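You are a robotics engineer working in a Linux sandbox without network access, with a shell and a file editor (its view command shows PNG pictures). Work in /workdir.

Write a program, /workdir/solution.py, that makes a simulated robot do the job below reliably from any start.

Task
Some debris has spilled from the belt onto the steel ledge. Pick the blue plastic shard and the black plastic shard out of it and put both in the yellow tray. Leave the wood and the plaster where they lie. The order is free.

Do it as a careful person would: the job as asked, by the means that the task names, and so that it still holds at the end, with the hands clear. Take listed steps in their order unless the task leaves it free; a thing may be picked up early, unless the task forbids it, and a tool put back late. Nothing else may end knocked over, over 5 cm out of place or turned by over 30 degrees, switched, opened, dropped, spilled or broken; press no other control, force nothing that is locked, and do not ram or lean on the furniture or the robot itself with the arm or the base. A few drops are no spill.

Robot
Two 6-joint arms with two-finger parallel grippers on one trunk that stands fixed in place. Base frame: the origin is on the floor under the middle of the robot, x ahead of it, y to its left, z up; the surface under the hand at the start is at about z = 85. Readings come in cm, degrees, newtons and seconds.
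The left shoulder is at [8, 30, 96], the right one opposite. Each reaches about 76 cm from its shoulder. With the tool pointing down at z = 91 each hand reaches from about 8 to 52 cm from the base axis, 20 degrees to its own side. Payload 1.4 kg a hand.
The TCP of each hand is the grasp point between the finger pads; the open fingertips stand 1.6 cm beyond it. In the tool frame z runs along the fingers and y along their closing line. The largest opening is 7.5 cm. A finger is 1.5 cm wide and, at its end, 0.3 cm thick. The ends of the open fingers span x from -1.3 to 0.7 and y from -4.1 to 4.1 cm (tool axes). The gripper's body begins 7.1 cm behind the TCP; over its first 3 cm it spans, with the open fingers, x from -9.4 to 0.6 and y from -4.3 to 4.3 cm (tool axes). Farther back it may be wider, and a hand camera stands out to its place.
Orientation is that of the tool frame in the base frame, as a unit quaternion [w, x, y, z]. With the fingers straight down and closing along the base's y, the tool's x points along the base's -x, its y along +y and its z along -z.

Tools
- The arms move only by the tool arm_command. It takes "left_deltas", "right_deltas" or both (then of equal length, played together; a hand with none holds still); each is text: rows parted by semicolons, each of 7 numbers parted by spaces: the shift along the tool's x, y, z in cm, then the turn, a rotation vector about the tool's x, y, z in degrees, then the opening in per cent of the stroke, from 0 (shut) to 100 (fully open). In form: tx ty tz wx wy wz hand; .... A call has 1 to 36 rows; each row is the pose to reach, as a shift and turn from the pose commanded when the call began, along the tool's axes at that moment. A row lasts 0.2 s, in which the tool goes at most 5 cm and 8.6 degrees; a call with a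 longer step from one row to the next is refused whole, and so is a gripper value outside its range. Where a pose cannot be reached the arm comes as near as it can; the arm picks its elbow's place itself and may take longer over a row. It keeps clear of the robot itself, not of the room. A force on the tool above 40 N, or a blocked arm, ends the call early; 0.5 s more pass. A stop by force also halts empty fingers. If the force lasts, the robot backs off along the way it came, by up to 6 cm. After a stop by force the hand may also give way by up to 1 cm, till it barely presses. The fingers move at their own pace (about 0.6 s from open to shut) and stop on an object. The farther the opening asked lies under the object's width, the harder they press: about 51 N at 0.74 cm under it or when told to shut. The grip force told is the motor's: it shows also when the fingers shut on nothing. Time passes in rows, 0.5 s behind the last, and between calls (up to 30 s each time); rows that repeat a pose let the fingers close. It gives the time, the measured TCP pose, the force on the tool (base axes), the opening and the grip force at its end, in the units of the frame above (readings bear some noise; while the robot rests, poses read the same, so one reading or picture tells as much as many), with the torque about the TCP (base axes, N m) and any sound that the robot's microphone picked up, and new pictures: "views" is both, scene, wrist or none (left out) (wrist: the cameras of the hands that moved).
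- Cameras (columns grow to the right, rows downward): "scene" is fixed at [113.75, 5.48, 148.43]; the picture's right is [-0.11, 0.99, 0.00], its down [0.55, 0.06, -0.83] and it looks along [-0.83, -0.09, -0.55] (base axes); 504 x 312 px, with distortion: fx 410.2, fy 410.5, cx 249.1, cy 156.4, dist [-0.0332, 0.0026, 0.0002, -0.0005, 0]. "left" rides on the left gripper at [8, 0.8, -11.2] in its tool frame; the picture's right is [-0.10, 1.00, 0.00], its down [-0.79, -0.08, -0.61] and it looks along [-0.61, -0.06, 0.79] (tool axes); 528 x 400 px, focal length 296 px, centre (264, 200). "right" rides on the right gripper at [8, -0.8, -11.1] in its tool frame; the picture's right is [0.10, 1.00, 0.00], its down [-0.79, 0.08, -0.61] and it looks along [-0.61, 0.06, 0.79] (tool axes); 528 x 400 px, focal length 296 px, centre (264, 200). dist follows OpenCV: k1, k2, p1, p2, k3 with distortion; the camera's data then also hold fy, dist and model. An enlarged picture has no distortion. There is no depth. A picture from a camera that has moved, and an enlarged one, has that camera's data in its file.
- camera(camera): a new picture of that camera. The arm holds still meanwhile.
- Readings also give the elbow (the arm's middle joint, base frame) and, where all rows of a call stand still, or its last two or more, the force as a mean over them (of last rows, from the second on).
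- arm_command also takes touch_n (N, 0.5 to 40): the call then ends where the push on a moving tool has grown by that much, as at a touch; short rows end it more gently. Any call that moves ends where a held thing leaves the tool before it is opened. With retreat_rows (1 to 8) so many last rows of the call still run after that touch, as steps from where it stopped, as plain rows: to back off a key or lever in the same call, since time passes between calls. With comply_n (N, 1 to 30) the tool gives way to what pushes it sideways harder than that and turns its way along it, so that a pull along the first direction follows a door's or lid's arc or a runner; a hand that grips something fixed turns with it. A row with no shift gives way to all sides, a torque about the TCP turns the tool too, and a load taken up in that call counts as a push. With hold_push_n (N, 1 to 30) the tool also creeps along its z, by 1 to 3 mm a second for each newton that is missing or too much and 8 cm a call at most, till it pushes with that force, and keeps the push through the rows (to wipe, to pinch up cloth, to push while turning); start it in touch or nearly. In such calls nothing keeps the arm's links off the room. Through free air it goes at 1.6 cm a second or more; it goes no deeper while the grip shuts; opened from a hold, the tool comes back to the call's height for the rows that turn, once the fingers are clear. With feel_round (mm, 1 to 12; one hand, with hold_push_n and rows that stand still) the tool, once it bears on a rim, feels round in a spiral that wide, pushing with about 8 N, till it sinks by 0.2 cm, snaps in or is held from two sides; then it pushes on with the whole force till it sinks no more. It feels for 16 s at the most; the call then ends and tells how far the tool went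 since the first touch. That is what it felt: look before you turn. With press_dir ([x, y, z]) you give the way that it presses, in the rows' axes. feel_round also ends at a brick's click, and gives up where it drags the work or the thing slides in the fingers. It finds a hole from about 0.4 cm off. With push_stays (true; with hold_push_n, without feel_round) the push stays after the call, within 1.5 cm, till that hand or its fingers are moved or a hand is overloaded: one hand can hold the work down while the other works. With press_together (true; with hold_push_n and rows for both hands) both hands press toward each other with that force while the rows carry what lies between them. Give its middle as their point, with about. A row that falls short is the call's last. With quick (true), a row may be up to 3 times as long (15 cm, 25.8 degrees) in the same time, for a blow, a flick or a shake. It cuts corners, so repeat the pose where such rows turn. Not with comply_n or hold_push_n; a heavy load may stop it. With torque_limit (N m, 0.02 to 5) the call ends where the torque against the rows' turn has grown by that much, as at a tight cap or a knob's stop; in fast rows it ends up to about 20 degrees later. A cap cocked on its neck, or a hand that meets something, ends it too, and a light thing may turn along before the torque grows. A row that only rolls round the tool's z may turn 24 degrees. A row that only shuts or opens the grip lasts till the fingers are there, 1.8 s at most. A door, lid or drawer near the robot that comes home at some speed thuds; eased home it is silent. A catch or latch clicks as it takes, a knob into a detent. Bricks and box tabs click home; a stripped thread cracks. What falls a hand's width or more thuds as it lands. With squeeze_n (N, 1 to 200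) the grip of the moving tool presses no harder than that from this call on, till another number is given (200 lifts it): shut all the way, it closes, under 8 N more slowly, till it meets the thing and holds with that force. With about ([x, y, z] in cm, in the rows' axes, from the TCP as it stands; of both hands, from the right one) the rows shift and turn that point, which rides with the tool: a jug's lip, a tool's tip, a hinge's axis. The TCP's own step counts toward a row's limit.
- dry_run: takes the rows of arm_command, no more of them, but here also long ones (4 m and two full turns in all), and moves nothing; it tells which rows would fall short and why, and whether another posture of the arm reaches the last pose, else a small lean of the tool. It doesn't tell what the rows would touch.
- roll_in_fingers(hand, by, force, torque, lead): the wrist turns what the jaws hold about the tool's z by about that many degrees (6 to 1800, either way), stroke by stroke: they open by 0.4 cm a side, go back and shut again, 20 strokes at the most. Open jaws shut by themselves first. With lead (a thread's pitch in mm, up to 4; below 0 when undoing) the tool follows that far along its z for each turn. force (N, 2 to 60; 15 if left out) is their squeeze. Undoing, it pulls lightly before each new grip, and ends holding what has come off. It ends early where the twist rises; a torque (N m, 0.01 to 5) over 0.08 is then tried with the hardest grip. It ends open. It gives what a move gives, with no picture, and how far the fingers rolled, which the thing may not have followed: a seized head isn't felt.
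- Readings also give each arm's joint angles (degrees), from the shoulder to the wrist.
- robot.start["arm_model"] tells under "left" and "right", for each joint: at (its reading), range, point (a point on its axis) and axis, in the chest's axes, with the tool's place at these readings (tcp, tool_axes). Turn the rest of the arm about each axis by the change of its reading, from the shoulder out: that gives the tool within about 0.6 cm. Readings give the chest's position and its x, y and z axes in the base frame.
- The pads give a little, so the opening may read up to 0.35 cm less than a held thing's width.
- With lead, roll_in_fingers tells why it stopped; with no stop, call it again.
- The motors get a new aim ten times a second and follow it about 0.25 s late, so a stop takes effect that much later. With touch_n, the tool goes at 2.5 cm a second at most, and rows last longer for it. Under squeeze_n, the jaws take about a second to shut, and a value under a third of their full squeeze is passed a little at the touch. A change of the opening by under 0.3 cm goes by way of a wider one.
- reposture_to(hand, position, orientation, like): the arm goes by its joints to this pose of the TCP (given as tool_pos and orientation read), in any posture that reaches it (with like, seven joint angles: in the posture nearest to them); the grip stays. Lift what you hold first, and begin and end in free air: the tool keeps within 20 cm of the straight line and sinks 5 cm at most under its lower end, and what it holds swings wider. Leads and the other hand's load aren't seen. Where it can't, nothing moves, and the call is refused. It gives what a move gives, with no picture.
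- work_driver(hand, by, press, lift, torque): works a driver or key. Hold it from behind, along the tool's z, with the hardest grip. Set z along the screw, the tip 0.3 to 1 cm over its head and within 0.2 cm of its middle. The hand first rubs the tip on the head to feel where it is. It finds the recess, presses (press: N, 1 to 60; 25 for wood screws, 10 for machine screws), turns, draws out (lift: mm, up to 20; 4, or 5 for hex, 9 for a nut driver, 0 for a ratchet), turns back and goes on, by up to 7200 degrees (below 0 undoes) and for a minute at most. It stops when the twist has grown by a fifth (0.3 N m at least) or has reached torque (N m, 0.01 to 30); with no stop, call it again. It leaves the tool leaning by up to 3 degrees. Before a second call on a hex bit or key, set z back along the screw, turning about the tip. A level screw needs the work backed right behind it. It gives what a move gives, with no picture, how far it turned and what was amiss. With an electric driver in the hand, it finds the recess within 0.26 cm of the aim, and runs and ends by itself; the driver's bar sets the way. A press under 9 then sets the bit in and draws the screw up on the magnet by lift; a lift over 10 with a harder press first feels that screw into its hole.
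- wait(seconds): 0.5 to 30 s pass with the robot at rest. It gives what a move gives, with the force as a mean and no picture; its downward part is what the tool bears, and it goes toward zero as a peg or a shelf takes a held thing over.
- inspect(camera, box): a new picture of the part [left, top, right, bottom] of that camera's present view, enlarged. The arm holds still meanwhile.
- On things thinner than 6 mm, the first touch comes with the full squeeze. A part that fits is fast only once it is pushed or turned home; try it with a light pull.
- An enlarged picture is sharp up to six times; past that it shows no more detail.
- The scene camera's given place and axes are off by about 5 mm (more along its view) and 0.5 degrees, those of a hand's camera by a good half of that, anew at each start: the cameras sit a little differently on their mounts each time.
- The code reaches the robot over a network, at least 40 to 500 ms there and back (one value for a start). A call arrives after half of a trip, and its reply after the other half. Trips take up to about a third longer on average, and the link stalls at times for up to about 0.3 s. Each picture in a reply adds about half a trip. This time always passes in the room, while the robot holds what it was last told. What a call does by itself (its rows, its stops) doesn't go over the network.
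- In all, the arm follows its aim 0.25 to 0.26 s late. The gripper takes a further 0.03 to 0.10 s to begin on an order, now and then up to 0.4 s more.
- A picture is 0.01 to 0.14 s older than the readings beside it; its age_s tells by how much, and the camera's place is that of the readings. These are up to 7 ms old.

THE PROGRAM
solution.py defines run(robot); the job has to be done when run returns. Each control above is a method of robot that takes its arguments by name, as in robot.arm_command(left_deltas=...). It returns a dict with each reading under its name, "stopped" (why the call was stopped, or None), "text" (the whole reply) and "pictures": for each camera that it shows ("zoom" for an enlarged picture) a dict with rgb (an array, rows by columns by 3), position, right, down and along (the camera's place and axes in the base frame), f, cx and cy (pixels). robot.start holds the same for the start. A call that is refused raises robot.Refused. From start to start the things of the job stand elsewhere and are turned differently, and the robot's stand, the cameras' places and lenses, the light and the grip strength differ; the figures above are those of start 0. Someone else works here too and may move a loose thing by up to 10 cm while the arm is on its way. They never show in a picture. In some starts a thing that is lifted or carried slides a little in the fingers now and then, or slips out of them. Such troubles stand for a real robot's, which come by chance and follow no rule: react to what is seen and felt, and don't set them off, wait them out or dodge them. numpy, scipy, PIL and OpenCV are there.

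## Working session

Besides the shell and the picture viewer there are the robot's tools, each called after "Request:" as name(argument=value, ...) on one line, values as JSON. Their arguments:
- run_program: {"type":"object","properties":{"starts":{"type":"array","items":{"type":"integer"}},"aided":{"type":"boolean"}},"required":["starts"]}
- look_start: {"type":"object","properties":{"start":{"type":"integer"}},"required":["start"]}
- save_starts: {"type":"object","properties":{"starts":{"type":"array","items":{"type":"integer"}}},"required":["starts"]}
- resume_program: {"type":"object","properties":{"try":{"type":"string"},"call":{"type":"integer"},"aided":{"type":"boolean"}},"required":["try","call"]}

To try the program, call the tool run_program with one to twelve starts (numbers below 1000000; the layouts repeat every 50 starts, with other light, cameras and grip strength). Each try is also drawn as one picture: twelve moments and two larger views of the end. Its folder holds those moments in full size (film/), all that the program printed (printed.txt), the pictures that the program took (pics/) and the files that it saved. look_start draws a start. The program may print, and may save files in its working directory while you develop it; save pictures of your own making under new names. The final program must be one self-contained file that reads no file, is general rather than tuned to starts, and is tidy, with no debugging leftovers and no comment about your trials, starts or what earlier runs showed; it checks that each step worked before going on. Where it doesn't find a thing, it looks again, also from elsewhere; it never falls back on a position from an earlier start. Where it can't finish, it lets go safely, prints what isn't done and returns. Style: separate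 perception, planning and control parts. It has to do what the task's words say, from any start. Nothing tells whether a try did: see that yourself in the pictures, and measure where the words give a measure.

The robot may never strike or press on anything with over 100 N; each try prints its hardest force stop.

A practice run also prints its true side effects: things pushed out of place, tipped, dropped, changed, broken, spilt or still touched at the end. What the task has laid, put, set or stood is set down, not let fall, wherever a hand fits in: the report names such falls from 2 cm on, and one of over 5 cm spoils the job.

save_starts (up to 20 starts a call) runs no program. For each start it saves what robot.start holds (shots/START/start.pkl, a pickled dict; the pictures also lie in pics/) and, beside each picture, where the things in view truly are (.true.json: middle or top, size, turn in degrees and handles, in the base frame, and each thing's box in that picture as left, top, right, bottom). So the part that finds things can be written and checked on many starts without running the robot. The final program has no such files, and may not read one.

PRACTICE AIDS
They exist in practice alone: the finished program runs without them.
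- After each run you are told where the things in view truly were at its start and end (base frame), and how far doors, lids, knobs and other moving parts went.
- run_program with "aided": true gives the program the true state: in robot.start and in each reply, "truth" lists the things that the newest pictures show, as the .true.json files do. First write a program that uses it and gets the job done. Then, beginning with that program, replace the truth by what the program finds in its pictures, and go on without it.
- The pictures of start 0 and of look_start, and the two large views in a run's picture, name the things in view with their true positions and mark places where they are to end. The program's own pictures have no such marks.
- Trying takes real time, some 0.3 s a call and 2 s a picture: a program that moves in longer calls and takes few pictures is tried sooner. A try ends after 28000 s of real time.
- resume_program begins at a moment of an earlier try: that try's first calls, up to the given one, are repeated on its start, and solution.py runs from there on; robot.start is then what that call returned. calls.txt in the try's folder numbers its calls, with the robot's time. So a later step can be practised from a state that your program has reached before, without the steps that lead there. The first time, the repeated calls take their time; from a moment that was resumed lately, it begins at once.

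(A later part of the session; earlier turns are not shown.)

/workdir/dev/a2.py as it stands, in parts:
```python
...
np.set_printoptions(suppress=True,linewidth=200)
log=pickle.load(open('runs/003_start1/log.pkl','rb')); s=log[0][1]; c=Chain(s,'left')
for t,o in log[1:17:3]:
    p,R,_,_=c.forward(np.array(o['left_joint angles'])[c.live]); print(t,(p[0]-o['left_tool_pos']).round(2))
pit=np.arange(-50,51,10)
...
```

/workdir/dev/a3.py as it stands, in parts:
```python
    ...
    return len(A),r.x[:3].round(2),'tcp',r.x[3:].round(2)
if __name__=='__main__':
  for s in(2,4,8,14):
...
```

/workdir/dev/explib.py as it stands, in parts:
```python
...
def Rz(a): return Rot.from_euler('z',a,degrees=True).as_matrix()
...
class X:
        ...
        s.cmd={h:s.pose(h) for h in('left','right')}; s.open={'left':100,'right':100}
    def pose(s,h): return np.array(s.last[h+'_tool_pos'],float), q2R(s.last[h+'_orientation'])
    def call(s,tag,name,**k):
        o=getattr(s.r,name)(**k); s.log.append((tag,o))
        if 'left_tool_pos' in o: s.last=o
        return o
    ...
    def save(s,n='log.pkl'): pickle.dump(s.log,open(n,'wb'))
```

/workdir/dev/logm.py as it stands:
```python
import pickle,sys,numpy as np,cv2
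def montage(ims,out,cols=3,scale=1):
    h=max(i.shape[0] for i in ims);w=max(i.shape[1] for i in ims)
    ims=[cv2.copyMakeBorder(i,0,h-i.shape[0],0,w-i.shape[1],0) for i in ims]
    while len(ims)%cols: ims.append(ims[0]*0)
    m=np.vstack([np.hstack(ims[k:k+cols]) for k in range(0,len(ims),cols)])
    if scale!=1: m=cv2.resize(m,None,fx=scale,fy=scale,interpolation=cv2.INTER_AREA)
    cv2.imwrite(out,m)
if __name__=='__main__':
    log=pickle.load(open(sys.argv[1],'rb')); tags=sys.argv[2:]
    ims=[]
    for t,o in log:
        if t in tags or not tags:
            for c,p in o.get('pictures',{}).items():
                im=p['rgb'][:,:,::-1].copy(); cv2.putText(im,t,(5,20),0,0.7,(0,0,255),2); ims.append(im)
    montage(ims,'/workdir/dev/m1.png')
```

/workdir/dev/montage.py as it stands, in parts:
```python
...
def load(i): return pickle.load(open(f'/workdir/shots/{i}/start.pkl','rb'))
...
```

Request:
run_program(starts=[1])

```text
start 1: the program ran to its end; ended at 18 s after 9 calls; force stops 0; side effects: plastic tray was pushed out of place; picture: runs/005_start1/film.png
truly, at the start (base frame, cm): plastic shard middle [45.3, 30.6, 85.1], turned -178.0 degrees; plastic tray middle [44.0, 11.7, 88.7], turned 173.0 degrees; plastic shard middle [45.7, -26.7, 85.4], turned -47.0 degrees; chipboard chip middle [40.0, -25.8, 85.4], turned -90.0 degrees; pine splinter middle [43.3, 30.9, 85.5], turned 175.0 degrees; plywood chip middle [54.0, -28.9, 85.6], turned -90.0 degrees; small plasterboard piece middle [54.0, 44.0, 85.4], turned -90.0 degrees; pine stick middle [39.0, 41.0, 85.4], turned -50.0 degrees; pine splinter middle [70.7, 27.8, 85.3], turned -48.0 degrees; pine splinter middle [71.2, 33.8, 85.2], turned -66.0 degrees; pine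 splinter middle [75.4, 38.0, 85.2], turned -38.0 degrees; pine splinter middle [69.9, 50.7, 85.2], turned -90.0 degrees; weathered splinter middle [72.0, -34.3, 86.5], turned -117.0 degrees; weathered splinter middle [82.2, 34.2, 85.3], turned -42.0 degrees; plastic trim piece middle [83.2, 28.8, 86.8], turned -30.0 degrees; pine lath middle [83.8, 26.6, 85.6], turned -28.0 degrees
truly, at the end (base frame, cm): plastic shard middle [45.3, 30.6, 85.1], turned -178.0 degrees; plastic tray middle [41.6, 6.0, 88.7], turned 179.0 degrees; pine splinter middle [43.3, 30.9, 85.5], turned 175.0 degrees; pine stick middle [39.0, 41.0, 85.4], turned -50.0 degrees; pine splinter middle [70.8, 20.0, 85.3], turned -34.0 degrees; weathered offcut middle [73.9, -16.8, 85.7], turned -136.0 degrees; small plasterboard piece middle [54.0, 44.0, 85.4], turned -90.0 degrees; plaster lump middle [72.4, 4.2, 85.6], turned -47.0 degrees; pine splinter middle [70.7, 27.8, 85.3], turned -48.0 degrees; pine splinter middle [71.2, 33.8, 85.2], turned -66.0 degrees
unreachable up [10.72948522 -1.        ]
```

```bash
cd /workdir; python3 dev/logm.py runs/005_start1/log.pkl side z1 z2 z3 z4 own; python3 - <<'E'
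import pickle
for t,o in pickle.load(open('/workdir/runs/005_start1/log.pkl','rb')):
    for c,p in o['pictures'].items(): print(t,c,p['position'],p['along'],p['f'],p['cx'],p['cy'],o.get('left_tool_pos'))
E
```

```text
start scene [ -8.39  53.24 145.38] [ 0.5444 -0.6253 -0.559 ] 387.2 249.1 156.4 [49.68, 30.35, 88.6]
start right [ 31.68 -31.02  99.6 ] [ 0.6134  0.056  -0.7878] 296.3 264.0 200.0 [49.68, 30.35, 88.6]
start left [41.7  30.98 99.74] [ 0.6094 -0.0546 -0.7909] 296.3 264.0 200.0 [49.68, 30.35, 88.6]
side right [ 38.68 -29.9  101.07] [-0.0529  0.9889 -0.1386] 296.3 264.0 200.0 [36.33, 12.08, 97.88]
z1 zoom [ 38.68 -29.89 101.08] [-0.053   0.9889 -0.1386] 592.6 300.0 80.0 None
z2 zoom [ 38.68 -29.89 101.08] [-0.053   0.9889 -0.1386] 1475.8 269.0 110.3 None
z3 zoom [ 38.68 -29.87 101.08] [-0.0537  0.9889 -0.1384] 592.6 266.0 78.0 None
z4 zoom [ 38.68 -29.87 101.08] [-0.0537  0.9889 -0.1384] 1475.8 259.0 110.3 None
own zoom [ 35.35   3.78 108.93] [ 0.0568  0.6139 -0.7873] 1071.5 267.6 290.4 None
```

View /workdir/dev/m1.png

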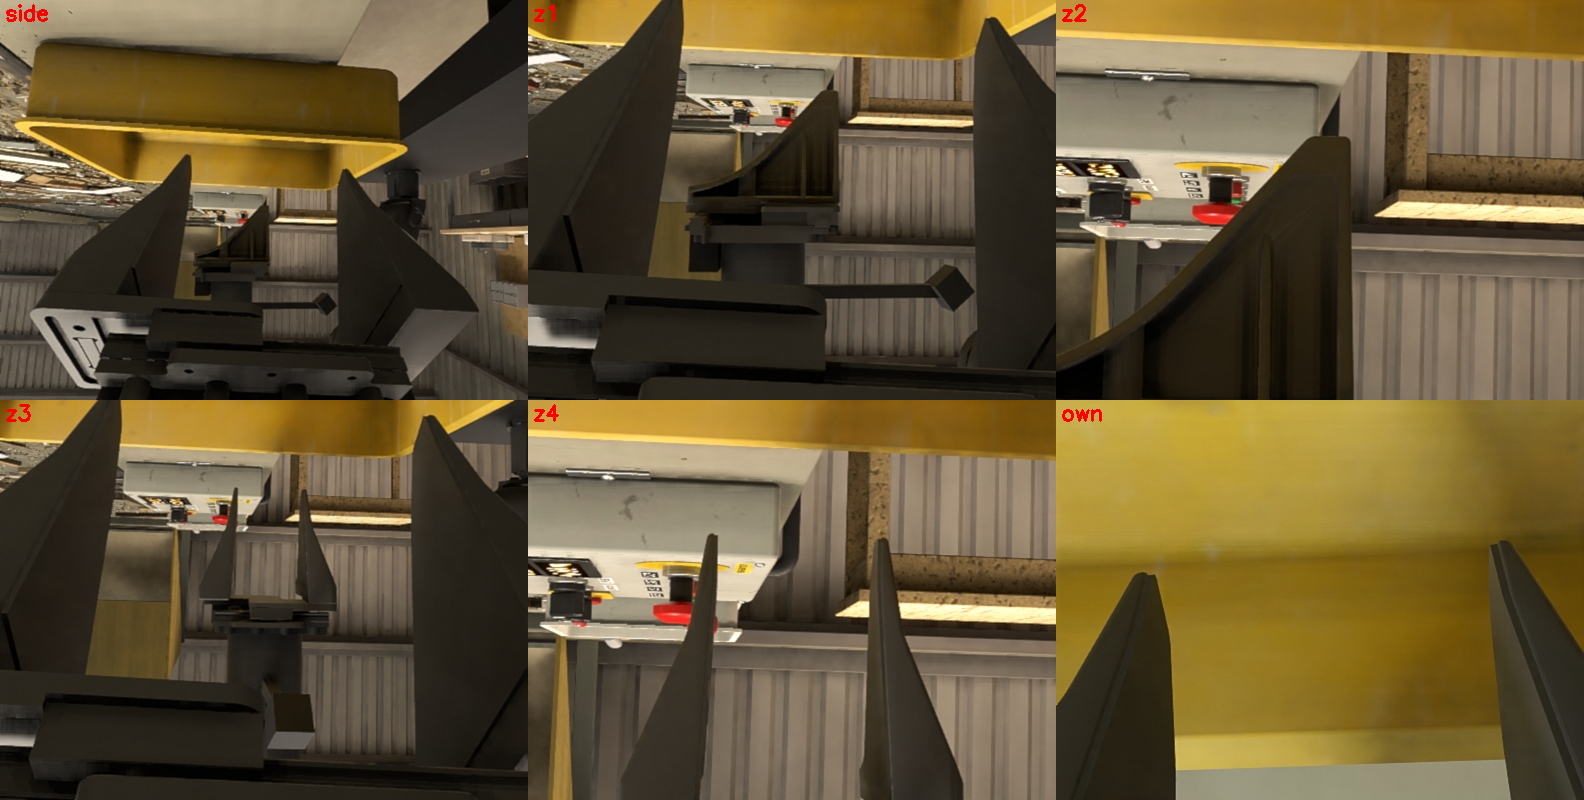

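```bash
mkdir -p /workdir/src; cd /workdir; cat > src/00_head.py <<'E'
"""Sort the blue and the black plastic shard from the ledge into the yellow tray.

The file has four parts: geometry, perception, planning and control. The job itself stands at
the end. Lengths are in cm and angles in degrees, in the base frame unless said otherwise.
"""
from dataclasses import dataclass, replace

import cv2
import numpy as np
from scipy.optimize import least_squares
from scipy.spatial.transform import Rotation

LEDGE_Z = 85.0
LEDGE_AREA = ((25.0, 76.0), (-62.0, 62.0))      # where spilled things are looked for (x, y)
TRAY_RIM = np.array([16.5, 12.0])               # half length and half width
TRAY_FOOT = np.array([15.5, 11.0])
TRAY_FLOOR = np.array([14.6, 10.1])             # the level part inside
TRAY_CORNER, TRAY_HEIGHT, TRAY_FLOOR_Z = 2.5, 7.5, LEDGE_Z + 0.3
STROKE = 7.5
TIP = np.array([0.1, 0.0, 1.6])                 # midway between the fingertips (tool frame)
TIP_HALF_WIDTH, TIP_THICKNESS = 0.55, 0.3
SIDES = {"left": 1, "right": -1}
UP = np.array([0.0, 0.0, 1.0])


class Setback(Exception):
    """A step did not work; the job may go on after a fresh look."""


E
cat > src/10_geometry.py <<'E'
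# ================================================================================== geometry

def unit(vectors):
    return vectors / np.linalg.norm(vectors, axis=-1, keepdims=True)


def turn(vector):
    """Rotation matrix of a rotation vector."""
    return Rotation.from_rotvec(vector, degrees=True).as_matrix()


def turn_vector(matrix):
    return Rotation.from_matrix(matrix).as_rotvec(degrees=True)


def spin(angle):
    """Rotation matrix in the plane."""
    c, s = np.cos(np.radians(angle)), np.sin(np.radians(angle))
    return np.array([[c, -s], [s, c]])


def at_height(points, z):
    points = np.asarray(points, float)
    return np.concatenate([points[..., :2], np.full(points.shape[:-1] + (1,), z)], axis=-1)


def tool_axes(yaw, pitch):
    """Fingers down, leant by pitch about their level closing line, then turned by yaw."""
    return turn([0, 0, yaw]) @ turn([0, -pitch, 0]) @ np.diag([-1.0, 1.0, -1.0])


def hull(points):
    return cv2.convexHull(np.float32(points))[:, 0].astype(float)


def area(polygon):
    return cv2.contourArea(np.float32(polygon))


def centroid(polygon):
    m = cv2.moments(np.float32(polygon))
    return np.array([m["m10"], m["m01"]]) / m["m00"] if m["m00"] else polygon.mean(axis=0)


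def extent(polygon):
    """Length and width of the smallest rectangle round a polygon."""
    return sorted(cv2.minAreaRect(np.float32(polygon))[1], reverse=True)


def polygon_distance(polygon, points):
    """Distance of points from a convex polygon made by hull(); below zero inside."""
    edges = np.roll(polygon, -1, axis=0) - polygon
    offsets = points[..., None, :2] - polygon
    share = np.clip((offsets * edges).sum(-1) / ((edges ** 2).sum(-1) + 1e-12), 0, 1)
    distance = np.linalg.norm(offsets - share[..., None] * edges, axis=-1).min(-1)
    inside = (edges[:, 0] * offsets[..., 1] - edges[:, 1] * offsets[..., 0] >= 0).all(-1)
    return np.where(inside, -distance, distance)


def box_distance(points, half, corner):
    """Distance of points from a centred rectangle with round corners; below zero inside."""
    q = np.abs(points) - half + corner
    return np.linalg.norm(np.maximum(q, 0), axis=-1) + np.minimum(q.max(-1), 0) - corner


@dataclass(frozen=True)
class Pose:
    """Place and axes (as columns) of the tool."""
    position: np.ndarray
    axes: np.ndarray

    @staticmethod
    def with_tip(tip, axes):
        return Pose(tip - axes @ TIP, axes)

    @property
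    def tip(self):
        return self.position + self.axes @ TIP

    def shifted(self, shift):
        return Pose(self.position + shift, self.axes)

    def place(self, points):
        return self.position + points @ self.axes.T


@dataclass(frozen=True)
class Tray:
    centre: np.ndarray
    yaw: float

    def local(self, points):
        return (points[..., :2] - self.centre) @ spin(self.yaw)

    def outside(self, points):
        """Level distance from the rim; below zero over the tray."""
        return box_distance(self.local(points), TRAY_RIM, TRAY_CORNER)

    def floor_room(self, points):
        """Level distance from the walls, for points over the tray's floor."""
        return -box_distance(self.local(points), TRAY_FLOOR, TRAY_CORNER)

    def clearance(self, points):
        """Distance of points in space from the walls; below zero within them."""
        beside = np.maximum(self.outside(points), self.floor_room(points))
        above = points[..., 2] - LEDGE_Z - TRAY_HEIGHT
        return np.where((beside > 0) & (above > 0), np.hypot(beside, above),
                        np.maximum(beside, above))


def hand_parts(opening):
    """The hand as convex parts, each given by a lower and an upper rectangle (tool frame)."""
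    def rectangle(z, x0, x1, y0, y1):
        return [[x0, y0, z], [x1, y0, z], [x1, y1, z], [x0, y1, z]]

    profile = [(1.6, -0.45, 0.3), (-1.4, -2.9, 0.7), (-4.1, -6.5, 1.6), (-5.3, -9.8, 2.1),
               (-7.3, -9.8, 2.4)]               # z, back edge and thickness of a finger
    parts = []
    for side in (1, -1):
        cuts = [rectangle(z, back, 0.65, side * opening / 2, side * (opening / 2 + thick))
                for z, back, thick in profile]
        parts += zip(cuts, cuts[1:])
    for low, high, *bounds in [(-7.1, -11.2, -9.8, 0.65, -4.4, 4.4),        # body
                               (-11.2, -24.0, -9.4, 0.6, -4.4, 4.4),        # wrist
                               (-9.5, -12.9, 6.3, 9.7, -2.2, 2.2),          # camera
                               (-10.7, -11.9, 0.6, 6.3, -1.2, 1.2)]:        # its stalk
        parts.append((rectangle(low, *bounds), rectangle(high, *bounds)))
    return np.array(parts, float)


def hand_points(opening):
    """Points all over the hand's surface (tool frame)."""
    parts = hand_parts(opening)
    share = np.linspace(0, 1, 4, endpoint=False)[:, None, None, None, None]
    rings = parts + share * (np.roll(parts, 1, axis=2) - parts)
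    low, high = rings[:, :, 0], rings[:, :, 1]
    return np.concatenate([(low + s * (high - low)).reshape(-1, 3) for s in (0, 0.5, 1)])


class Chain:
    """Kinematics of one arm; each method works on many poses at once."""

    def __init__(self, start, hand):
        model = start["arm_model"][hand]
        origin = np.array(start["chest position"], float)
        chest = np.array(start["chest axes"], float).T
        limits = np.array(model["range"], float)
        self.live = limits[:, 1] > limits[:, 0]
        self.low, self.high = limits[self.live].T
        self.home = np.array(model["at"], float)[self.live]
        self.points = origin + np.array(model["point"], float)[self.live] @ chest.T
        self.axes = unit(np.array(model["axis"], float)[self.live] @ chest.T)
        self.tcp = origin + chest @ model["tcp"]
        self.frame = turn(turn_vector(chest @ np.array(model["tool_axes"], float).T))

    def forward(self, angles):
        """Tool places and axes, and the joints' places and axes."""
        rotation = np.tile(np.eye(3), (len(angles), 1, 1))
        shift = np.zeros((len(angles), 3))
        points, axes = [], []
        for k, (point, axis) in enumerate(zip(self.points, self.axes)):
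            points.append(shift + rotation @ point)
            axes.append(rotation @ axis)
            rotation = rotation @ turn(np.outer(angles[:, k] - self.home[k], axis))
            shift = points[-1] - rotation @ point
        return (shift + rotation @ self.tcp, rotation @ self.frame,
                np.stack(points, 1), np.stack(axes, 1))

    def inverse(self, poses):
        """Joint angles, and the degrees left to the nearest limit (-1: out of reach)."""
        places = np.array([p.position for p in poses])
        frames = np.array([p.axes for p in poses])
        angles = np.tile([0.0, 40.0, 70.0, 50.0, 90.0, 0.0], (len(poses), 1))
        for _ in range(20):
            place, frame, points, axes = self.forward(angles)
            error = np.c_[places - place,
                          20 * np.radians(turn_vector(frames @ frame.transpose(0, 2, 1)))]
            gain = np.concatenate([np.cross(axes, place[:, None] - points), 20 * axes], axis=2)
            damped = gain @ gain.transpose(0, 2, 1) + 0.5 * np.eye(6)
            step = np.degrees(np.linalg.solve(damped, gain @ error[..., None])[..., 0])
            step *= np.minimum(1, 25 / (np.abs(step).max(axis=1, keepdims=True) + 1e-9))
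            angles = np.clip(angles + step, self.low, self.high)
        room = np.minimum(angles - self.low, self.high - angles)
        room[:, 2] /= 4                         # a nearly straight elbow gives little reach
        return angles, np.where(np.linalg.norm(error, axis=1) < 0.05, room.min(axis=1), -1.0)


E
cat > src/20_picture.py <<'E'
# ================================================================================ perception

@dataclass(frozen=True)
class Picture:
    """An undistorted picture and its camera. Pixel (0, 0) is the first pixel's middle."""
    rgb: np.ndarray
    position: np.ndarray
    axes: np.ndarray            # columns: right, down, along
    focal: float
    centre: np.ndarray
    pivot: np.ndarray           # the point about which the camera's pose may be off
    on_hand: bool
    hidden: np.ndarray = None   # pixels that the robot may cover

    @staticmethod
    def read(data, pivot=None):
        rgb = np.ascontiguousarray(data["rgb"], np.uint8)
        focal, centre = float(data["f"]), np.array([data["cx"], data["cy"]]) - 0.5
        if np.any(data.get("dist", 0)):
            lens = np.array([[focal, 0, centre[0]], [0, focal, centre[1]], [0, 0, 1]])
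            rgb = cv2.undistort(rgb, lens, np.array(data["dist"], float))
        axes = turn(turn_vector(np.array([data["right"], data["down"], data["along"]]).T))
        position = np.array(data["position"], float)
        return Picture(rgb, position, axes, focal, centre,
                       position if pivot is None else pivot, pivot is not None)

    def corrected(self, error):
        """The same picture, its camera turned by error[:3] and shifted by error[3:]."""
        rotation = turn(error[:3])
        pivot = self.pivot + error[3:]
        return replace(self, position=pivot + rotation @ (self.position - self.pivot),
                       axes=rotation @ self.axes, pivot=pivot)

    def project(self, points):
        local = (points - self.position) @ self.axes
        return self.centre + self.focal * local[..., :2] / np.maximum(local[..., 2:], 0.5)

    def rays(self, pixels):
        return at_height((pixels - self.centre) / self.focal, 1.0) @ self.axes.T

    def on_level(self, pixels, z):
        """Where the pixels' rays meet the level z, as x and y."""
        rays = self.rays(pixels)
        reach = (z - self.position[2]) / np.minimum(rays[..., 2:], -0.02)
        return self.position[:2] + reach * rays[..., :2]

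    def covering(self, solids, margin):
        """Mask of the pixels that show any of these convex solids."""
        mask = np.zeros(self.rgb.shape[:2], np.uint8)
        for solid in solids:
            if ((solid - self.position) @ self.axes[:, 2]).max() > 2:
                cv2.fillConvexPoly(mask, np.int32(hull(self.project(solid)).round()), 1)
        return grown(mask, margin)


def disc(radius):
    return cv2.getStructuringElement(cv2.MORPH_ELLIPSE, (2 * round(radius) + 1,) * 2)


def grown(mask, radius):
    return cv2.dilate(np.uint8(mask), disc(radius)) > 0


def opened(mask, radius):
    return cv2.morphologyEx(np.uint8(mask), cv2.MORPH_OPEN, disc(radius)) > 0


def contours(mask):
    """The outer borders of a mask's blobs, largest first."""
    found = cv2.findContours(np.uint8(mask), cv2.RETR_EXTERNAL, cv2.CHAIN_APPROX_NONE)[0]
    return [c[:, 0] for c in sorted(found, key=cv2.contourArea, reverse=True)]


def free_border(picture, border):
    """Which points of a border lie neither on the robot nor at the picture's edge."""
    blocked = grown(picture.hidden, 1)
    blocked[:3] = blocked[-3:] = True
    blocked[:, :3] = blocked[:, -3:] = True
    return ~blocked[border[:, 1], border[:, 0]]


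def smooth(picture, sigma=0.7):
    return cv2.GaussianBlur(np.float32(picture.rgb), (0, 0), sigma)


E
cat > src/30_tray.py <<'E'
def yellow_mask(picture):
    red, green, blue = smooth(picture).transpose(2, 0, 1)
    return (blue < 0.55 * green) & (green > 0.64 * red) & (green < 1.03 * red) & (red > 40)


def tray_border(picture):
    """Pixels along the tray's own outline, or None if the picture shows too little of it."""
    borders = contours(opened(yellow_mask(picture), 2))
    middles = [picture.on_level(b.mean(axis=0), LEDGE_Z + TRAY_HEIGHT / 2) for b in borders]
    borders = [b for b, m in zip(borders, middles) if in_ledge_area(m, 15) and area(b) > 300]
    if not borders:
        return None
    border = np.concatenate([b for b in borders if area(b) > 0.15 * area(borders[0])])
    outermost = polygon_distance(hull(border), border) > -2
    border = border[outermost & free_border(picture, border)]
    return border[::max(1, len(border) // 70)].astype(float) if len(border) > 40 else None


def in_ledge_area(point, margin=0):
    return all(low - margin < value < high + margin for value, (low, high) in zip(point, LEDGE_AREA))


def tray_misfit(tray, picture, border):
    """By how many pixels the border's rays miss the tray's outline."""
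    levels = np.array([0, 0.2, 0.4, 0.6, 0.8, 0.92, 1])[:, None, None]
    halves = TRAY_FOOT + np.minimum(levels / 0.92, 1) * (TRAY_RIM - TRAY_FOOT)

    def miss(pixels):
        points = tray.local(picture.on_level(pixels, LEDGE_Z + TRAY_HEIGHT * levels))
        return box_distance(points, halves, TRAY_CORNER).min(axis=0)

    here = miss(border)
    slope = np.hypot(miss(border + [1, 0]) - here, miss(border + [0, 1]) - here)
    return here / np.maximum(slope, 0.02)


E
cat > dev/t1.py <<'E'
import sys,pickle,glob
exec(''.join(open(f).read() for f in sorted(glob.glob('/workdir/src/[0-3]*.py'))))
sys.path.insert(0,'/workdir/dev'); from logm import montage
np.set_printoptions(suppress=True,linewidth=200)
def q2R(q): return Rotation.from_quat([q[1],q[2],q[3],q[0]]).as_matrix()
def pics(log,tags=None):
    ch={h:Chain(log[0][1],h) for h in SIDES}; out=[]
    for t,o in log:
        if 'left_tool_pos' in o: last=o
        if tags and t not in tags: continue
        for c,d in o.get('pictures',{}).items():
            if c=='zoom': continue
            P={h:Pose(np.array(last[h+'_tool_pos']),q2R(last[h+'_orientation'])) for h in SIDES}
            p=Picture.read(d,P[c].position if c in P else None); solids=[]
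            for h in SIDES:
                parts=hand_parts(last[h+'_width']).reshape(-1,8,3)
                solids+=list(P[h].place(parts[:9] if h==c else parts))
                if h!=c:
                    J=ch[h].forward(np.array([last[h+'_joint angles']])[:,ch[h].live])[2][0]
                    ball=4.5*np.r_[np.eye(3),-np.eye(3)]
                    solids+=[np.r_[a+ball,b+ball] for a,b in zip(J,J[1:])]
            out.append((t+c,replace(p,hidden=p.covering(solids,12 if c in P else 4))))
    return out
if __name__=='__main__':
    data=[]
    for r in ['003_start1','004_start2','004_start4','004_start8','004_start14']:
        log=pickle.load(open(f'/workdir/runs/{r}/log.pkl','rb')); t=[t for _,o in log for t in o.get('truth',[]) if t['name']=='plastic tray'][0]
        for n,p in pics(log,['start','s0','s1','s2','h1','scene','v0','v1','v12']):
            b=tray_border(p)
            if b is not None: data.append((r+n,p,b,Tray(np.array(t['centre'][:2]),t['yaw'])))
    def fit(p,b,T,x0):
        sig=np.array([3,3,3,.5,.5,.5] if p.on_hand else [.5,.5,.5,.6,.6,.6])
        for fs in(8,1):
            r=least_squares(lambda e:np.r_[tray_misfit(T,p.corrected(e),b),e/sig],x0,loss='cauchy' if fs==1 else 'soft_l1',f_scale=fs); x0=r.x
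        return r
    E=[fit(p,b,T,np.zeros(6)).x for n,p,b,T in data]
    def setshape(s):
        global TRAY_FOOT,TRAY_CORNER,TRAY_RIM
        TRAY_FOOT=s[:2]; TRAY_CORNER=s[2]; TRAY_RIM=s[3:5]
    s=np.r_[TRAY_FOOT,TRAY_CORNER,TRAY_RIM]
    for it in range(6):
        def res(s):
            setshape(s); return np.concatenate([tray_misfit(T,p.corrected(e),b) for (n,p,b,T),e in zip(data,E)])
        s=least_squares(res,s,loss='cauchy').x; setshape(s)
        Rs=[fit(p,b,T,e) for (n,p,b,T),e in zip(data,E)]; E=[r.x for r in Rs]
    print(s.round(2))
    ims=[]
    for (n,p,b,T),r in zip(data,Rs):
        print(n,r.x.round(1),np.median(np.abs(r.fun[:-6])).round(2),(np.abs(r.fun[:-6])<2).mean().round(2))
        im=p.rgb[:,:,::-1].copy(); im[p.hidden]=im[p.hidden]//2+[0,60,0]
        for u,f in zip(b,r.fun): cv2.circle(im,tuple(np.int32(u)),2,(255,0,0) if abs(f)<2 else (0,0,255),-1)
        cv2.putText(im,n[4:],(5,20),0,0.7,(0,0,255),2); ims.append(im)
    montage(ims[-12:],'/workdir/dev/m1.png',4,.7)
E
time python3 dev/t1.py
```

```text
[15.48 10.99  2.09 16.49 11.94]
003_start1startscene [ 0.3  0.2 -0.3  1.5 -0.8 -0.4] 0.31 0.89
003_start1startleft [ 0.7  0.6  1.1  0.   3.  -0.1] 0.24 0.99
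003_start1v0left [-0.6  1.8 -0.5  2.7 -0.2 -1.1] 0.36 1.0
003_start1v1left [ 0.8  0.5  1.9  0.   0.5 -0.1] 0.25 1.0
003_start1v12left [-0.3 -9.5  1.5 -1.7 -1.4  0. ] 0.35 1.0
004_start2startscene [-1.7 -0.  -0.1 -1.5 -0.4 -5.2] 0.31 0.99
004_start2startright [-5.3  0.4  5.5  0.2 -3.7  3.2] 0.56 0.76
004_start2startleft [-3.6  7.3 -3.7  1.4 -2.6  1.6] 1.23 0.7
004_start2s0left [-1.2 -2.6 -4.2  0.9 -1.2 -0.3] 0.26 0.9
004_start2s1left [-3.5 -1.7 -5.   0.6 -0.6 -1. ] 0.35 0.92
004_start2s2left [-3.5  3.8 -6.5  1.3 -0.4  0.5] 0.34 0.95
004_start2s0right [ 2.3  1.9  2.4  0.2 -3.7 -0.2] 0.3 0.99
004_start2s1right [-0.9  0.2 -0.8  1.7  0.8 -0.9] 0.33 0.99
004_start2s2right [ 3.7  1.5  1.5  0.1 -2.1 -1. ] 0.32 1.0
004_start2scenescene [ 0.1 -1.3 -0.1 -3.  -2.3 -2. ] 0.22 0.97
004_start2h1left [-5.4  2.7 -7.   0.2 -0.3  0.1] 0.39 1.0
004_start2h1right [ 1.6  4.9  1.2 -0.  -0.9  0.6] 0.3 0.97
004_start4startscene [ 0.5  0.3 -0.4 -1.6 -0.1 -2.1] 0.22 0.97
004_start4startright [ 1.  -3.5  1.1 -0.   0.   0.1] 0.29 1.0
004_start4startleft [-1.3 -1.1  0.6  0.8 -0.1  0.5] 0.11 1.0
004_start4s0left [ 1.  -0.5 -0.4  1.4 -1.1  0.4] 0.5 0.95
004_start4s1left [-2.1 -2.2 -0.5  1.1 -0.4 -1.5] 0.42 0.9
004_start4s2left [-1.6  4.6 -2.1  2.5 -0.5  0.1] 0.33 1.0
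004_start4s0right [ 4.6 -1.   2.3 -0.5 -3.6  0.2] 0.35 1.0
004_start4s1right [ 1.9 -1.2 -0.4  1.1  1.1 -0.1] 0.31 1.0
004_start4s2right [ 4.   0.1  1.8  0.3 -0.9  0.3] 0.33 1.0
004_start4scenescene [ 0.4  0.4 -0.4 -1.4  0.1 -2.1] 0.28 0.99
004_start4h1left [-0.1  0.3  0.3 -0.1 -0.5 -0.1] 0.27 1.0
004_start4h1right [ 2.1 -2.4 -0.4  0.5  0.3  0.4] 0.38 0.83
004_start8startscene [ 0.2  0.6  0.6 -1.6 -0.4 -2.8] 0.26 0.96
004_start8startright [-0.5 -8.9  1.5 -0.2  0.4  0.1] 0.46 0.98
004_start8startleft [-2.5  0.1  6.2  0.  -0.2  0.1] 0.22 1.0
004_start8s0left [-0.8 -0.4  5.4  0.9 -1.8  0.1] 0.34 0.93
004_start8s1left [-3.1  3.1  5.5  1.  -0.9 -0. ] 0.33 0.94
004_start8s2left [-3.7  5.4  3.3  1.3 -0.1  0.7] 0.29 0.99
004_start8s0right [-1.9 -5.2  3.8  1.2  0.1  0. ] 0.36 0.94
004_start8s1right [ 1.3 -5.4  2.9  0.8  1.5  0.1] 0.36 0.96
004_start8s2right [ 0.5 -3.6  4.3  0.8  0.5  0.4] 0.3 0.99
004_start8scenescene [ 0.2  0.5  0.6 -1.6 -0.4 -2.7] 0.27 0.96
004_start8h1left [-2.6  1.4  5.8  0.  -0.7 -0.9] 0.28 0.91
004_start8h1right [ 1.  -5.4  2.6  0.   1.1  0.1] 0.38 1.0
004_start14startscene [ 0.1  0.2  0.   0.1 -0.5 -2.4] 0.36 1.0
004_start14startleft [-20.9  -0.8  -5.1  -1.1  -0.1 -11.3] 0.44 0.98
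004_start14s0left [ 5.9  0.1 -2.5 -0.1 -1.9 -0.2] 0.32 0.95
004_start14s1left [ 3.3  0.6 -2.7  1.  -0.3  0. ] 0.34 0.91
004_start14s2left [ 4.7  1.5 -2.5 -0.1 -1.  -0.1] 0.44 1.0
004_start14s1right [ 3.7 -0.7 -4.8  2.1  0.9 -0.2] 0.36 0.96
004_start14s2right [ 3.8  2.  -6.4  0.3 -0.1  0. ] 0.33 1.0
004_start14scenescene [-0.1  0.2 -0.1 -0.  -0.3 -2.7] 0.34 0.99
004_start14h1left [ 3.7  0.5 -3.3 -1.1 -0.7 -0. ] 0.28 1.0
004_start14h1right [ 6.7  0.9 -4.8 -0.6  2.  -3.1] 0.31 1.0
real	1m40.376s
user	1m37.921s
sys	0m0.768s
```

View /workdir/dev/m1.png

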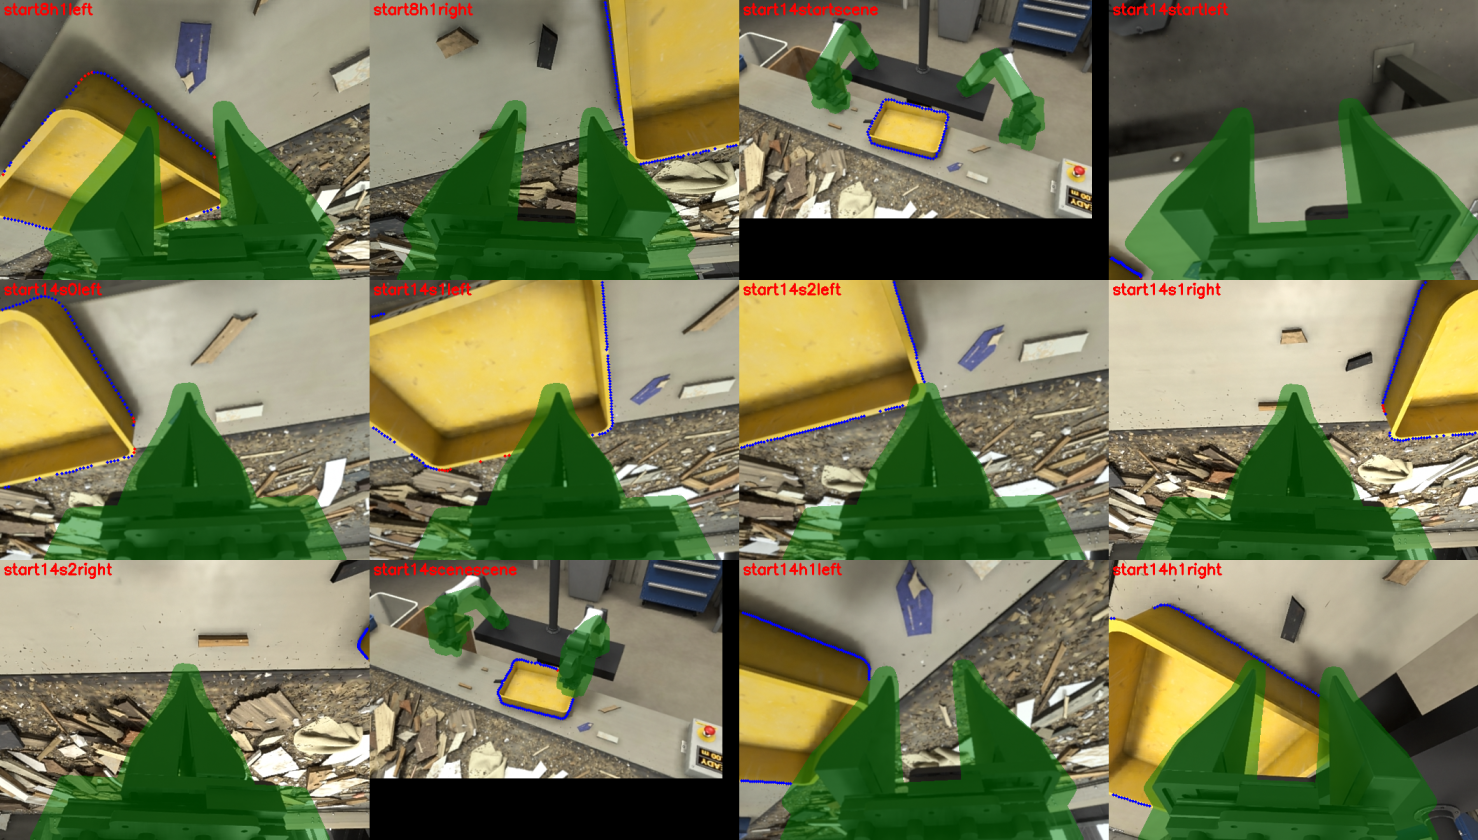

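```bash
cd /workdir; cat > dev/t2.py <<'E'
exec(open('/workdir/dev/t1.py').read().split("if __name__")[0])
from scipy.sparse import lil_matrix
data=[]
for ri,r in enumerate(['003_start1','004_start2','004_start4','004_start8','004_start14']):
    log=pickle.load(open(f'/workdir/runs/{r}/log.pkl','rb')); t=[t for _,o in log for t in o.get('truth',[]) if t['name']=='plastic tray'][0]
    for n,p in pics(log,['s0','s1','s2','h1','scene','v0','v1','v12','v6']):
        b=tray_border(p)
        if b is not None: data.append((r+n,p,b,Tray(np.array(t['centre'][:2]),t['yaw']),ri*3+('left' in n)+2*('right' in n)))
Z=np.array([0,.3,.8,1.6,2.4,3.2,4,4.8,5.6,6.4,7.0,7.5])[:,None,None]
def mis(s,T,p,b):
    inset=np.interp(Z,[0,.3,.8,6.4,7.0],[s[0],s[1],s[2],s[3],0]); rad=np.interp(Z,[0,6.4,7],[s[4],s[5],s[6]])
    def miss(px):
        q=np.abs(T.local(p.on_level(px,85+Z)))-(TRAY_RIM-inset)+rad
        return (np.linalg.norm(np.maximum(q,0),axis=-1)+np.minimum(q.max(-1),0)-rad[...,0]).min(0)
    h=miss(b); return h/np.maximum(np.hypot(miss(b+[1,0])-h,miss(b+[0,1])-h),.02)-s[7]
N=len(data); ns=8
def res(x,c):
    s=x[:ns]; G=x[ns:ns+90].reshape(15,6); E=x[ns+90:].reshape(N,6); out=[]
    for (n,p,b,T,g),e in zip(data,E):
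        f=mis(s,T,p.corrected(G[g]+e),b); out.append(np.sign(f)*np.sqrt(c*c*np.log1p((f/c)**2))*.7)
        out.append(e/([1,1,1,.4,.4,.4] if p.on_hand else [.02]*6))
    return np.r_[np.concatenate(out),(G/np.tile([[.5,.5,.5,.6,.6,.6],[3,3,3,.4,.4,.4],[3,3,3,.4,.4,.4]],(5,1))).ravel()]
x=np.r_[1.6,1.3,1.1,.8,2,2,2.5,.5,np.zeros(90+6*N)]
S=lil_matrix((len(res(x,1)),len(x)),dtype=int); k=0
for i,(n,p,b,T,g) in enumerate(data):
    m=len(b)+6; S[k:k+m,:ns]=1; S[k:k+m,ns+6*g:ns+6*g+6]=1; S[k:k+m,ns+90+6*i:ns+96+6*i]=1; k+=m
for j in range(90): S[k+j,ns+j]=1
from scipy.optimize._numdiff import approx_derivative
for c in [20]*3+[5]*3+[1.5]*8:
    f=res(x,c); J=approx_derivative(lambda x:res(x,c),x,method='2-point',abs_step=1e-3,sparsity=S).toarray()
    x=x-np.linalg.solve(J.T@J+.3*np.eye(len(x)),J.T@f)*.8
print(x[:ns].round(2)); G=x[ns:ns+90].reshape(15,6); E=x[ns+90:].reshape(N,6)
for (n,p,b,T,g),e in zip(data,E):
    f=mis(x[:ns],T,p.corrected(G[g]+e),b); print(n,(G[g]+e).round(1),np.median(abs(f)).round(2),(abs(f)<2).mean().round(2))
E
time python3 dev/t2.py
```

```text
[ 0.29  0.54  0.31  0.12  2.1   0.04  1.45 -0.25]
003_start1v0left [ 0.  -2.1  0.6 -0.3  0.4 -0.9] 0.31 1.0
003_start1v1left [ 1.2 -2.1  2.5 -0.3  0.9 -0.8] 0.3 1.0
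003_start1v6left [ 0.6 -1.7  2.5 -0.4 -0.1 -0.5] 0.28 1.0
003_start1v12left [ 0.1 -3.   1.5 -0.7 -0.4 -0.8] 0.47 1.0
004_start2s0left [-1.4 -3.  -4.  -0.1 -0.2  0.1] 0.27 0.96
004_start2s1left [-1.7 -2.3 -4.5 -0.6 -1.  -0.2] 0.39 0.92
004_start2s2left [-1.2 -2.2 -4.7 -0.4 -0.5  0.1] 0.35 0.95
004_start2s0right [-2.4 -1.4 -0.2 -0.3 -0.4  0.2] 0.37 0.99
004_start2s1right [-1.8 -1.  -1.3  0.5  0.2 -0.4] 0.3 1.0
004_start2s2right [-1.8 -1.4 -0.4 -0.2 -0.2 -0. ] 0.45 0.98
004_start2scenescene [ 0.1 -0.4 -0.2 -0.4 -1.  -0.9] 0.23 0.93
004_start2h1left [-2.4 -2.5 -4.8 -0.5 -0.3 -0.1] 0.4 1.0
004_start2h1right [-2.3 -0.1 -0.7 -0.3 -0.2  0.4] 0.36 0.95
004_start4s0left [ 1.  -1.6  0.3  0.1 -0.4  0.5] 0.46 1.0
004_start4s1left [-0.1 -1.5  0.4  0.  -0.8 -0. ] 0.71 0.79
004_start4s2left [ 0.6 -1.3  0.2  0.1 -0.5  0.2] 0.3 1.0
004_start4s0right [ 3.1  2.1 -2.   0.   0.  -1.3] 4.77 0.28
004_start4s1right [ 2.3 -1.6 -0.5  0.1  0.1  0. ] 0.31 1.0
004_start4s2right [ 3.1 -1.9 -0.2  0.1 -0.3 -0.6] 0.4 0.97
004_start4scenescene [ 0.5  0.3 -0.4 -0.4  0.1 -1.2] 0.74 0.97
004_start4h1left [ 0.6 -1.2  0.1  0.1 -0.6 -0. ] 0.23 0.96
004_start4h1right [ 3.  -3.2 -0.7  0.1 -0.4 -0. ] 0.45 0.93
004_start8s0left [-5.9  2.6  5.8  0.5  0.5 -1.4] 1.13 0.68
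004_start8s1left [-3.5  2.1  5.2  0.  -0.  -0.2] 0.35 0.94
004_start8s2left [-3.   2.2  4.9  0.2 -0.2 -0. ] 0.3 0.99
004_start8s0right [ 5.2 -1.7  0.3  0.3 -0.6 -3.8] 2.4 0.43
004_start8s1right [ 3.  -7.1  3.1  0.2  0.4 -1.3] 0.62 0.96
004_start8s2right [ 5.9 -5.2  2.4  0.3 -0.2 -3.2] 1.1 0.61
004_start8scenescene [ 0.4  0.2  0.5 -0.7 -0.6 -1.8] 0.81 1.0
004_start8h1left [-2.3  2.5  5.3  0.1  0.3 -0.5] 0.46 0.84
004_start8h1right [ 6.9 -5.8  2.6  0.3 -0.4 -1.6] 0.49 0.66
004_start14s0left [ 4.6  1.4 -3.4 -0.3 -0.5  0.4] 0.24 1.0
004_start14s1left [ 4.4 -0.1 -2.9  0.2 -0.6  0.3] 0.32 0.99
004_start14s2left [ 3.8  1.  -3.4 -0.3 -0.6  0.1] 0.33 1.0
004_start14s1right [ 3.7 -2.4 -5.8  0.5  0.1 -0.2] 0.33 0.99
004_start14s2right [ 3.3 -1.  -6.7  0.3 -0.  -0.4] 0.31 0.98
004_start14scenescene [ 0.1 -0.4 -0.   0.6  0.2 -0.1] 0.47 0.98
004_start14h1left [ 3.5  0.8 -3.7 -0.4  0.1 -0. ] 0.26 1.0
004_start14h1right [ 3.7 -0.1 -5.2 -0.7  0.4 -0.7] 0.29 1.0
real	0m19.133s
user	0m19.957s
sys	0m0.480s
```

```bash
cd /workdir; python3 - <<'E'
import pickle,cv2,numpy as np,sys
sys.path.insert(0,'dev'); from logm import montage
a=dict(pickle.load(open('runs/005_start1/log.pkl','rb')))['side']['pictures']['right']['rgb'][::-1,::-1,::-1]
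b=[o for t,o in pickle.load(open('runs/004_start8/log.pkl','rb')) if t=='h1'][0]['pictures']['left']['rgb'][:,:,::-1]
montage([cv2.resize(a[200:375,110:528],None,fx=2,fy=2,interpolation=cv2.INTER_CUBIC),cv2.resize(b[85:260,0:330],None,fx=2,fy=2,interpolation=cv2.INTER_CUBIC)],'dev/m1.png',2)
E
sed -i 's/^for c in \[20\].*$/for c in [20,4,1.5]:/; /^    f=res(x,c); J=/d; s/^    x=x-np.linalg.solve.*$/    x=least_squares(lambda x:res(x,c),x,jac=lambda x:approx_derivative(lambda x:res(x,c),x,method="2-point",abs_step=1e-3,sparsity=S).toarray(),max_nfev=25).x/' dev/t2.py
sed -i 's/return np.r_\[np.concatenate(out),(G/out[0]=out[0]; return np.r_[np.concatenate(out),(G/' dev/t2.py; time python3 dev/t2.py | grep -v "s2\|s0"
```

```text
[0.73 0.51 0.51 0.35 2.02 0.61 1.77 0.58]
003_start1v0left [ 0.3 -2.3  0.8 -0.3  0.1 -0.8] 0.37 1.0
003_start1v1left [ 1.4 -2.3  2.6 -0.3  0.6 -0.7] 0.3 1.0
003_start1v6left [ 0.8 -1.9  2.7 -0.4 -0.4 -0.4] 0.28 1.0
003_start1v12left [ 0.6 -3.2  1.9 -0.8 -0.7 -0.5] 0.48 1.0
004_start2s1left [-1.7 -2.5 -4.5 -0.4 -1.  -0.2] 0.37 0.98
004_start2s1right [-1.4 -0.6 -1.2  0.8  0.4 -0.5] 0.26 1.0
004_start2scenescene [ 0.1 -0.4 -0.2 -0.4 -0.9 -0.8] 0.23 0.93
004_start2h1left [-2.3 -2.7 -4.7 -0.4 -0.6 -0.1] 0.41 1.0
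004_start2h1right [-1.6  0.4 -0.6 -0.1 -0.1  0.2] 0.31 1.0
004_start4s1left [-0.3 -1.3  0.1  0.4 -0.6  0. ] 0.67 0.89
004_start4s1right [ 2.1 -1.6 -0.6  0.3  0.4  0.1] 0.33 1.0
004_start4scenescene [ 0.4  0.3 -0.4 -0.4  0.1 -1. ] 0.44 0.99
004_start4h1left [ 0.5 -0.7  0.1  0.1 -0.5 -0.1] 0.25 0.99
004_start4h1right [ 2.3 -2.2 -0.3  0.4 -0.1  0.3] 0.42 0.9
004_start8s1left [-3.1  2.2  5.4  0.2 -0.4  0. ] 0.35 0.94
004_start8s1right [ 1.7 -5.9  2.9  0.2  0.8  0.1] 0.37 0.99
004_start8scenescene [ 0.3  0.2  0.5 -0.7 -0.5 -1.6] 0.51 1.0
004_start8h1left [-2.2  2.4  5.4  0.  -0.  -0.3] 0.39 0.97
004_start8h1right [ 0.9 -5.6  3.   0.3  0.8  0.1] 0.33 0.95
004_start14s1left [ 4.2  0.1 -2.7  0.3 -0.5  0.4] 0.31 0.97
004_start14s1right [ 3.2 -2.7 -6.   0.5  0.6 -0. ] 0.33 0.99
004_start14scenescene [ 0.  -0.3 -0.1  0.8  0.3  0.1] 0.5 0.98
004_start14h1left [ 3.6  0.9 -3.7 -0.4 -0.2  0.1] 0.27 1.0
004_start14h1right [ 3.5 -0.5 -5.3 -0.9  0.7 -0.5] 0.28 1.0
real	1m30.500s
user	1m50.705s
sys	0m0.943s
```

View /workdir/dev/m1.png

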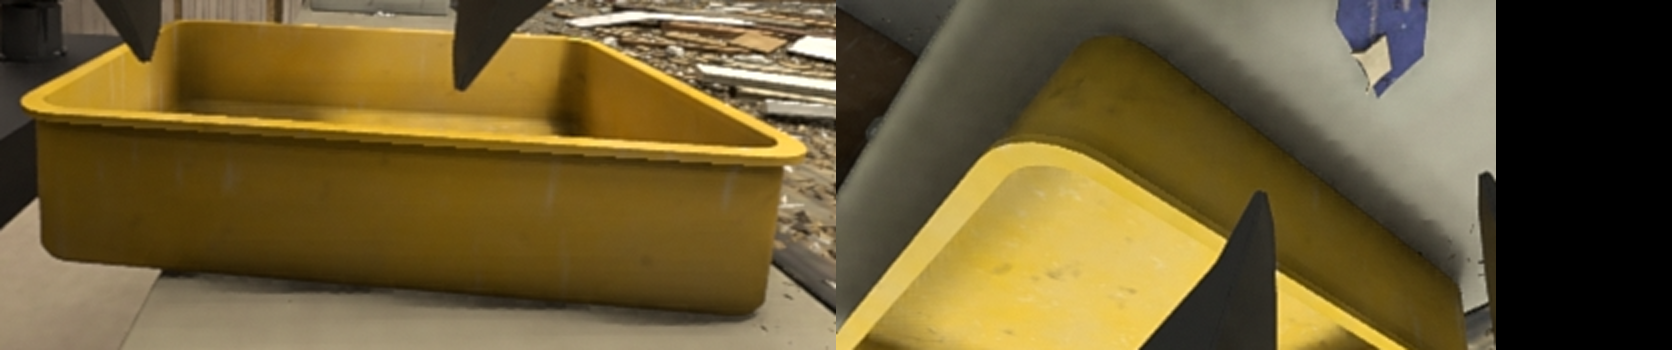

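```bash
cd /workdir; cat dev/explib.py dev/kin.py > solution.py; cat >> solution.py <<'E'
def jmove(x,ch,h,p,R,op,tag,views='none'):
    p0,R0=x.cmd[h]; c=ch[h]
    q,m=c.inverse(np.array([p0,p],float),np.array([R0,R]))
    if m[1]<2.5: return False
    n=min(35,int(np.abs(q[1]-q[0]).max()/4)+2)
    P,RR,_,_=c.forward(np.linspace(q[0],q[1],n+1)[1:]); P[-1]=p; RR[-1]=R
    if tag!='up' and (P[:,2].min()<96 or np.abs(q[1]-q[0]).max()>130): return False
    rows=np.c_[(P-p0)@R0,Rot.from_matrix(R0.T@RR).as_rotvec(degrees=True),np.full(n,op)]
    rows=np.r_[rows,rows[-1:]]
    try: o=x.call(tag,'arm_command',**{h+'_deltas':';'.join(' '.join('%.3f'%v for v in r) for r in rows)},views=views)
    except x.r.Refused: return False
    x.cmd[h]=(np.array(p,float),R); x.open[h]=op; return True
def run(robot):
    x=X(robot); ch={h:Chain(robot.start,h) for h in('left','right')}; rng=np.random.default_rng(0)
    t=[t for t in robot.start['truth'] if t['name']=='plastic tray'][0]; c=np.array(t['centre'])
    for h,s in(('left',1),('right',-1)):
        p,R=x.cmd[h]; assert jmove(x,ch,h,[min(p[0],41),p[1],98],R,0,'up')
        assert jmove(x,ch,h,[33,42*s,104],tool_axes(0,10),0,'park')
    for h,s in(('left',1),('right',-1)):
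        n=0
        for _ in range(3000):
            p=np.array([rng.uniform(28,62),s*rng.uniform(2,38),rng.uniform(97,104)]); R=tool_axes(rng.uniform(-110,110),rng.uniform(-20,35))
            cam=p+R@[8,0,-11.2]; A=R@np.array([[0,1,0],[-.79,0,-.61],[-.61,0,.79]]).T
            g=np.array([[a,b,0] for a in(-16,0,16) for b in(-12,0,12)])@Rz(t['yaw']).T+c; l=(g-cam)@A
            uv=l[:,:2]/np.maximum(l[:,2:],.1)*296+[264,200]; ok=(uv[:,0]>0)&(uv[:,0]<528)&(uv[:,1]>0)&(uv[:,1]<290)
            if ok.sum()>=6 and jmove(x,ch,h,p,R,0,'c%d'%n,'wrist'): n+=1
            if n==14: break
        if not jmove(x,ch,h,[33,42*s,104],tool_axes(0,10),0,'park'): break
    x.call('scene','camera',camera='scene')
    x.save()
E
```

```text
(no output)
```

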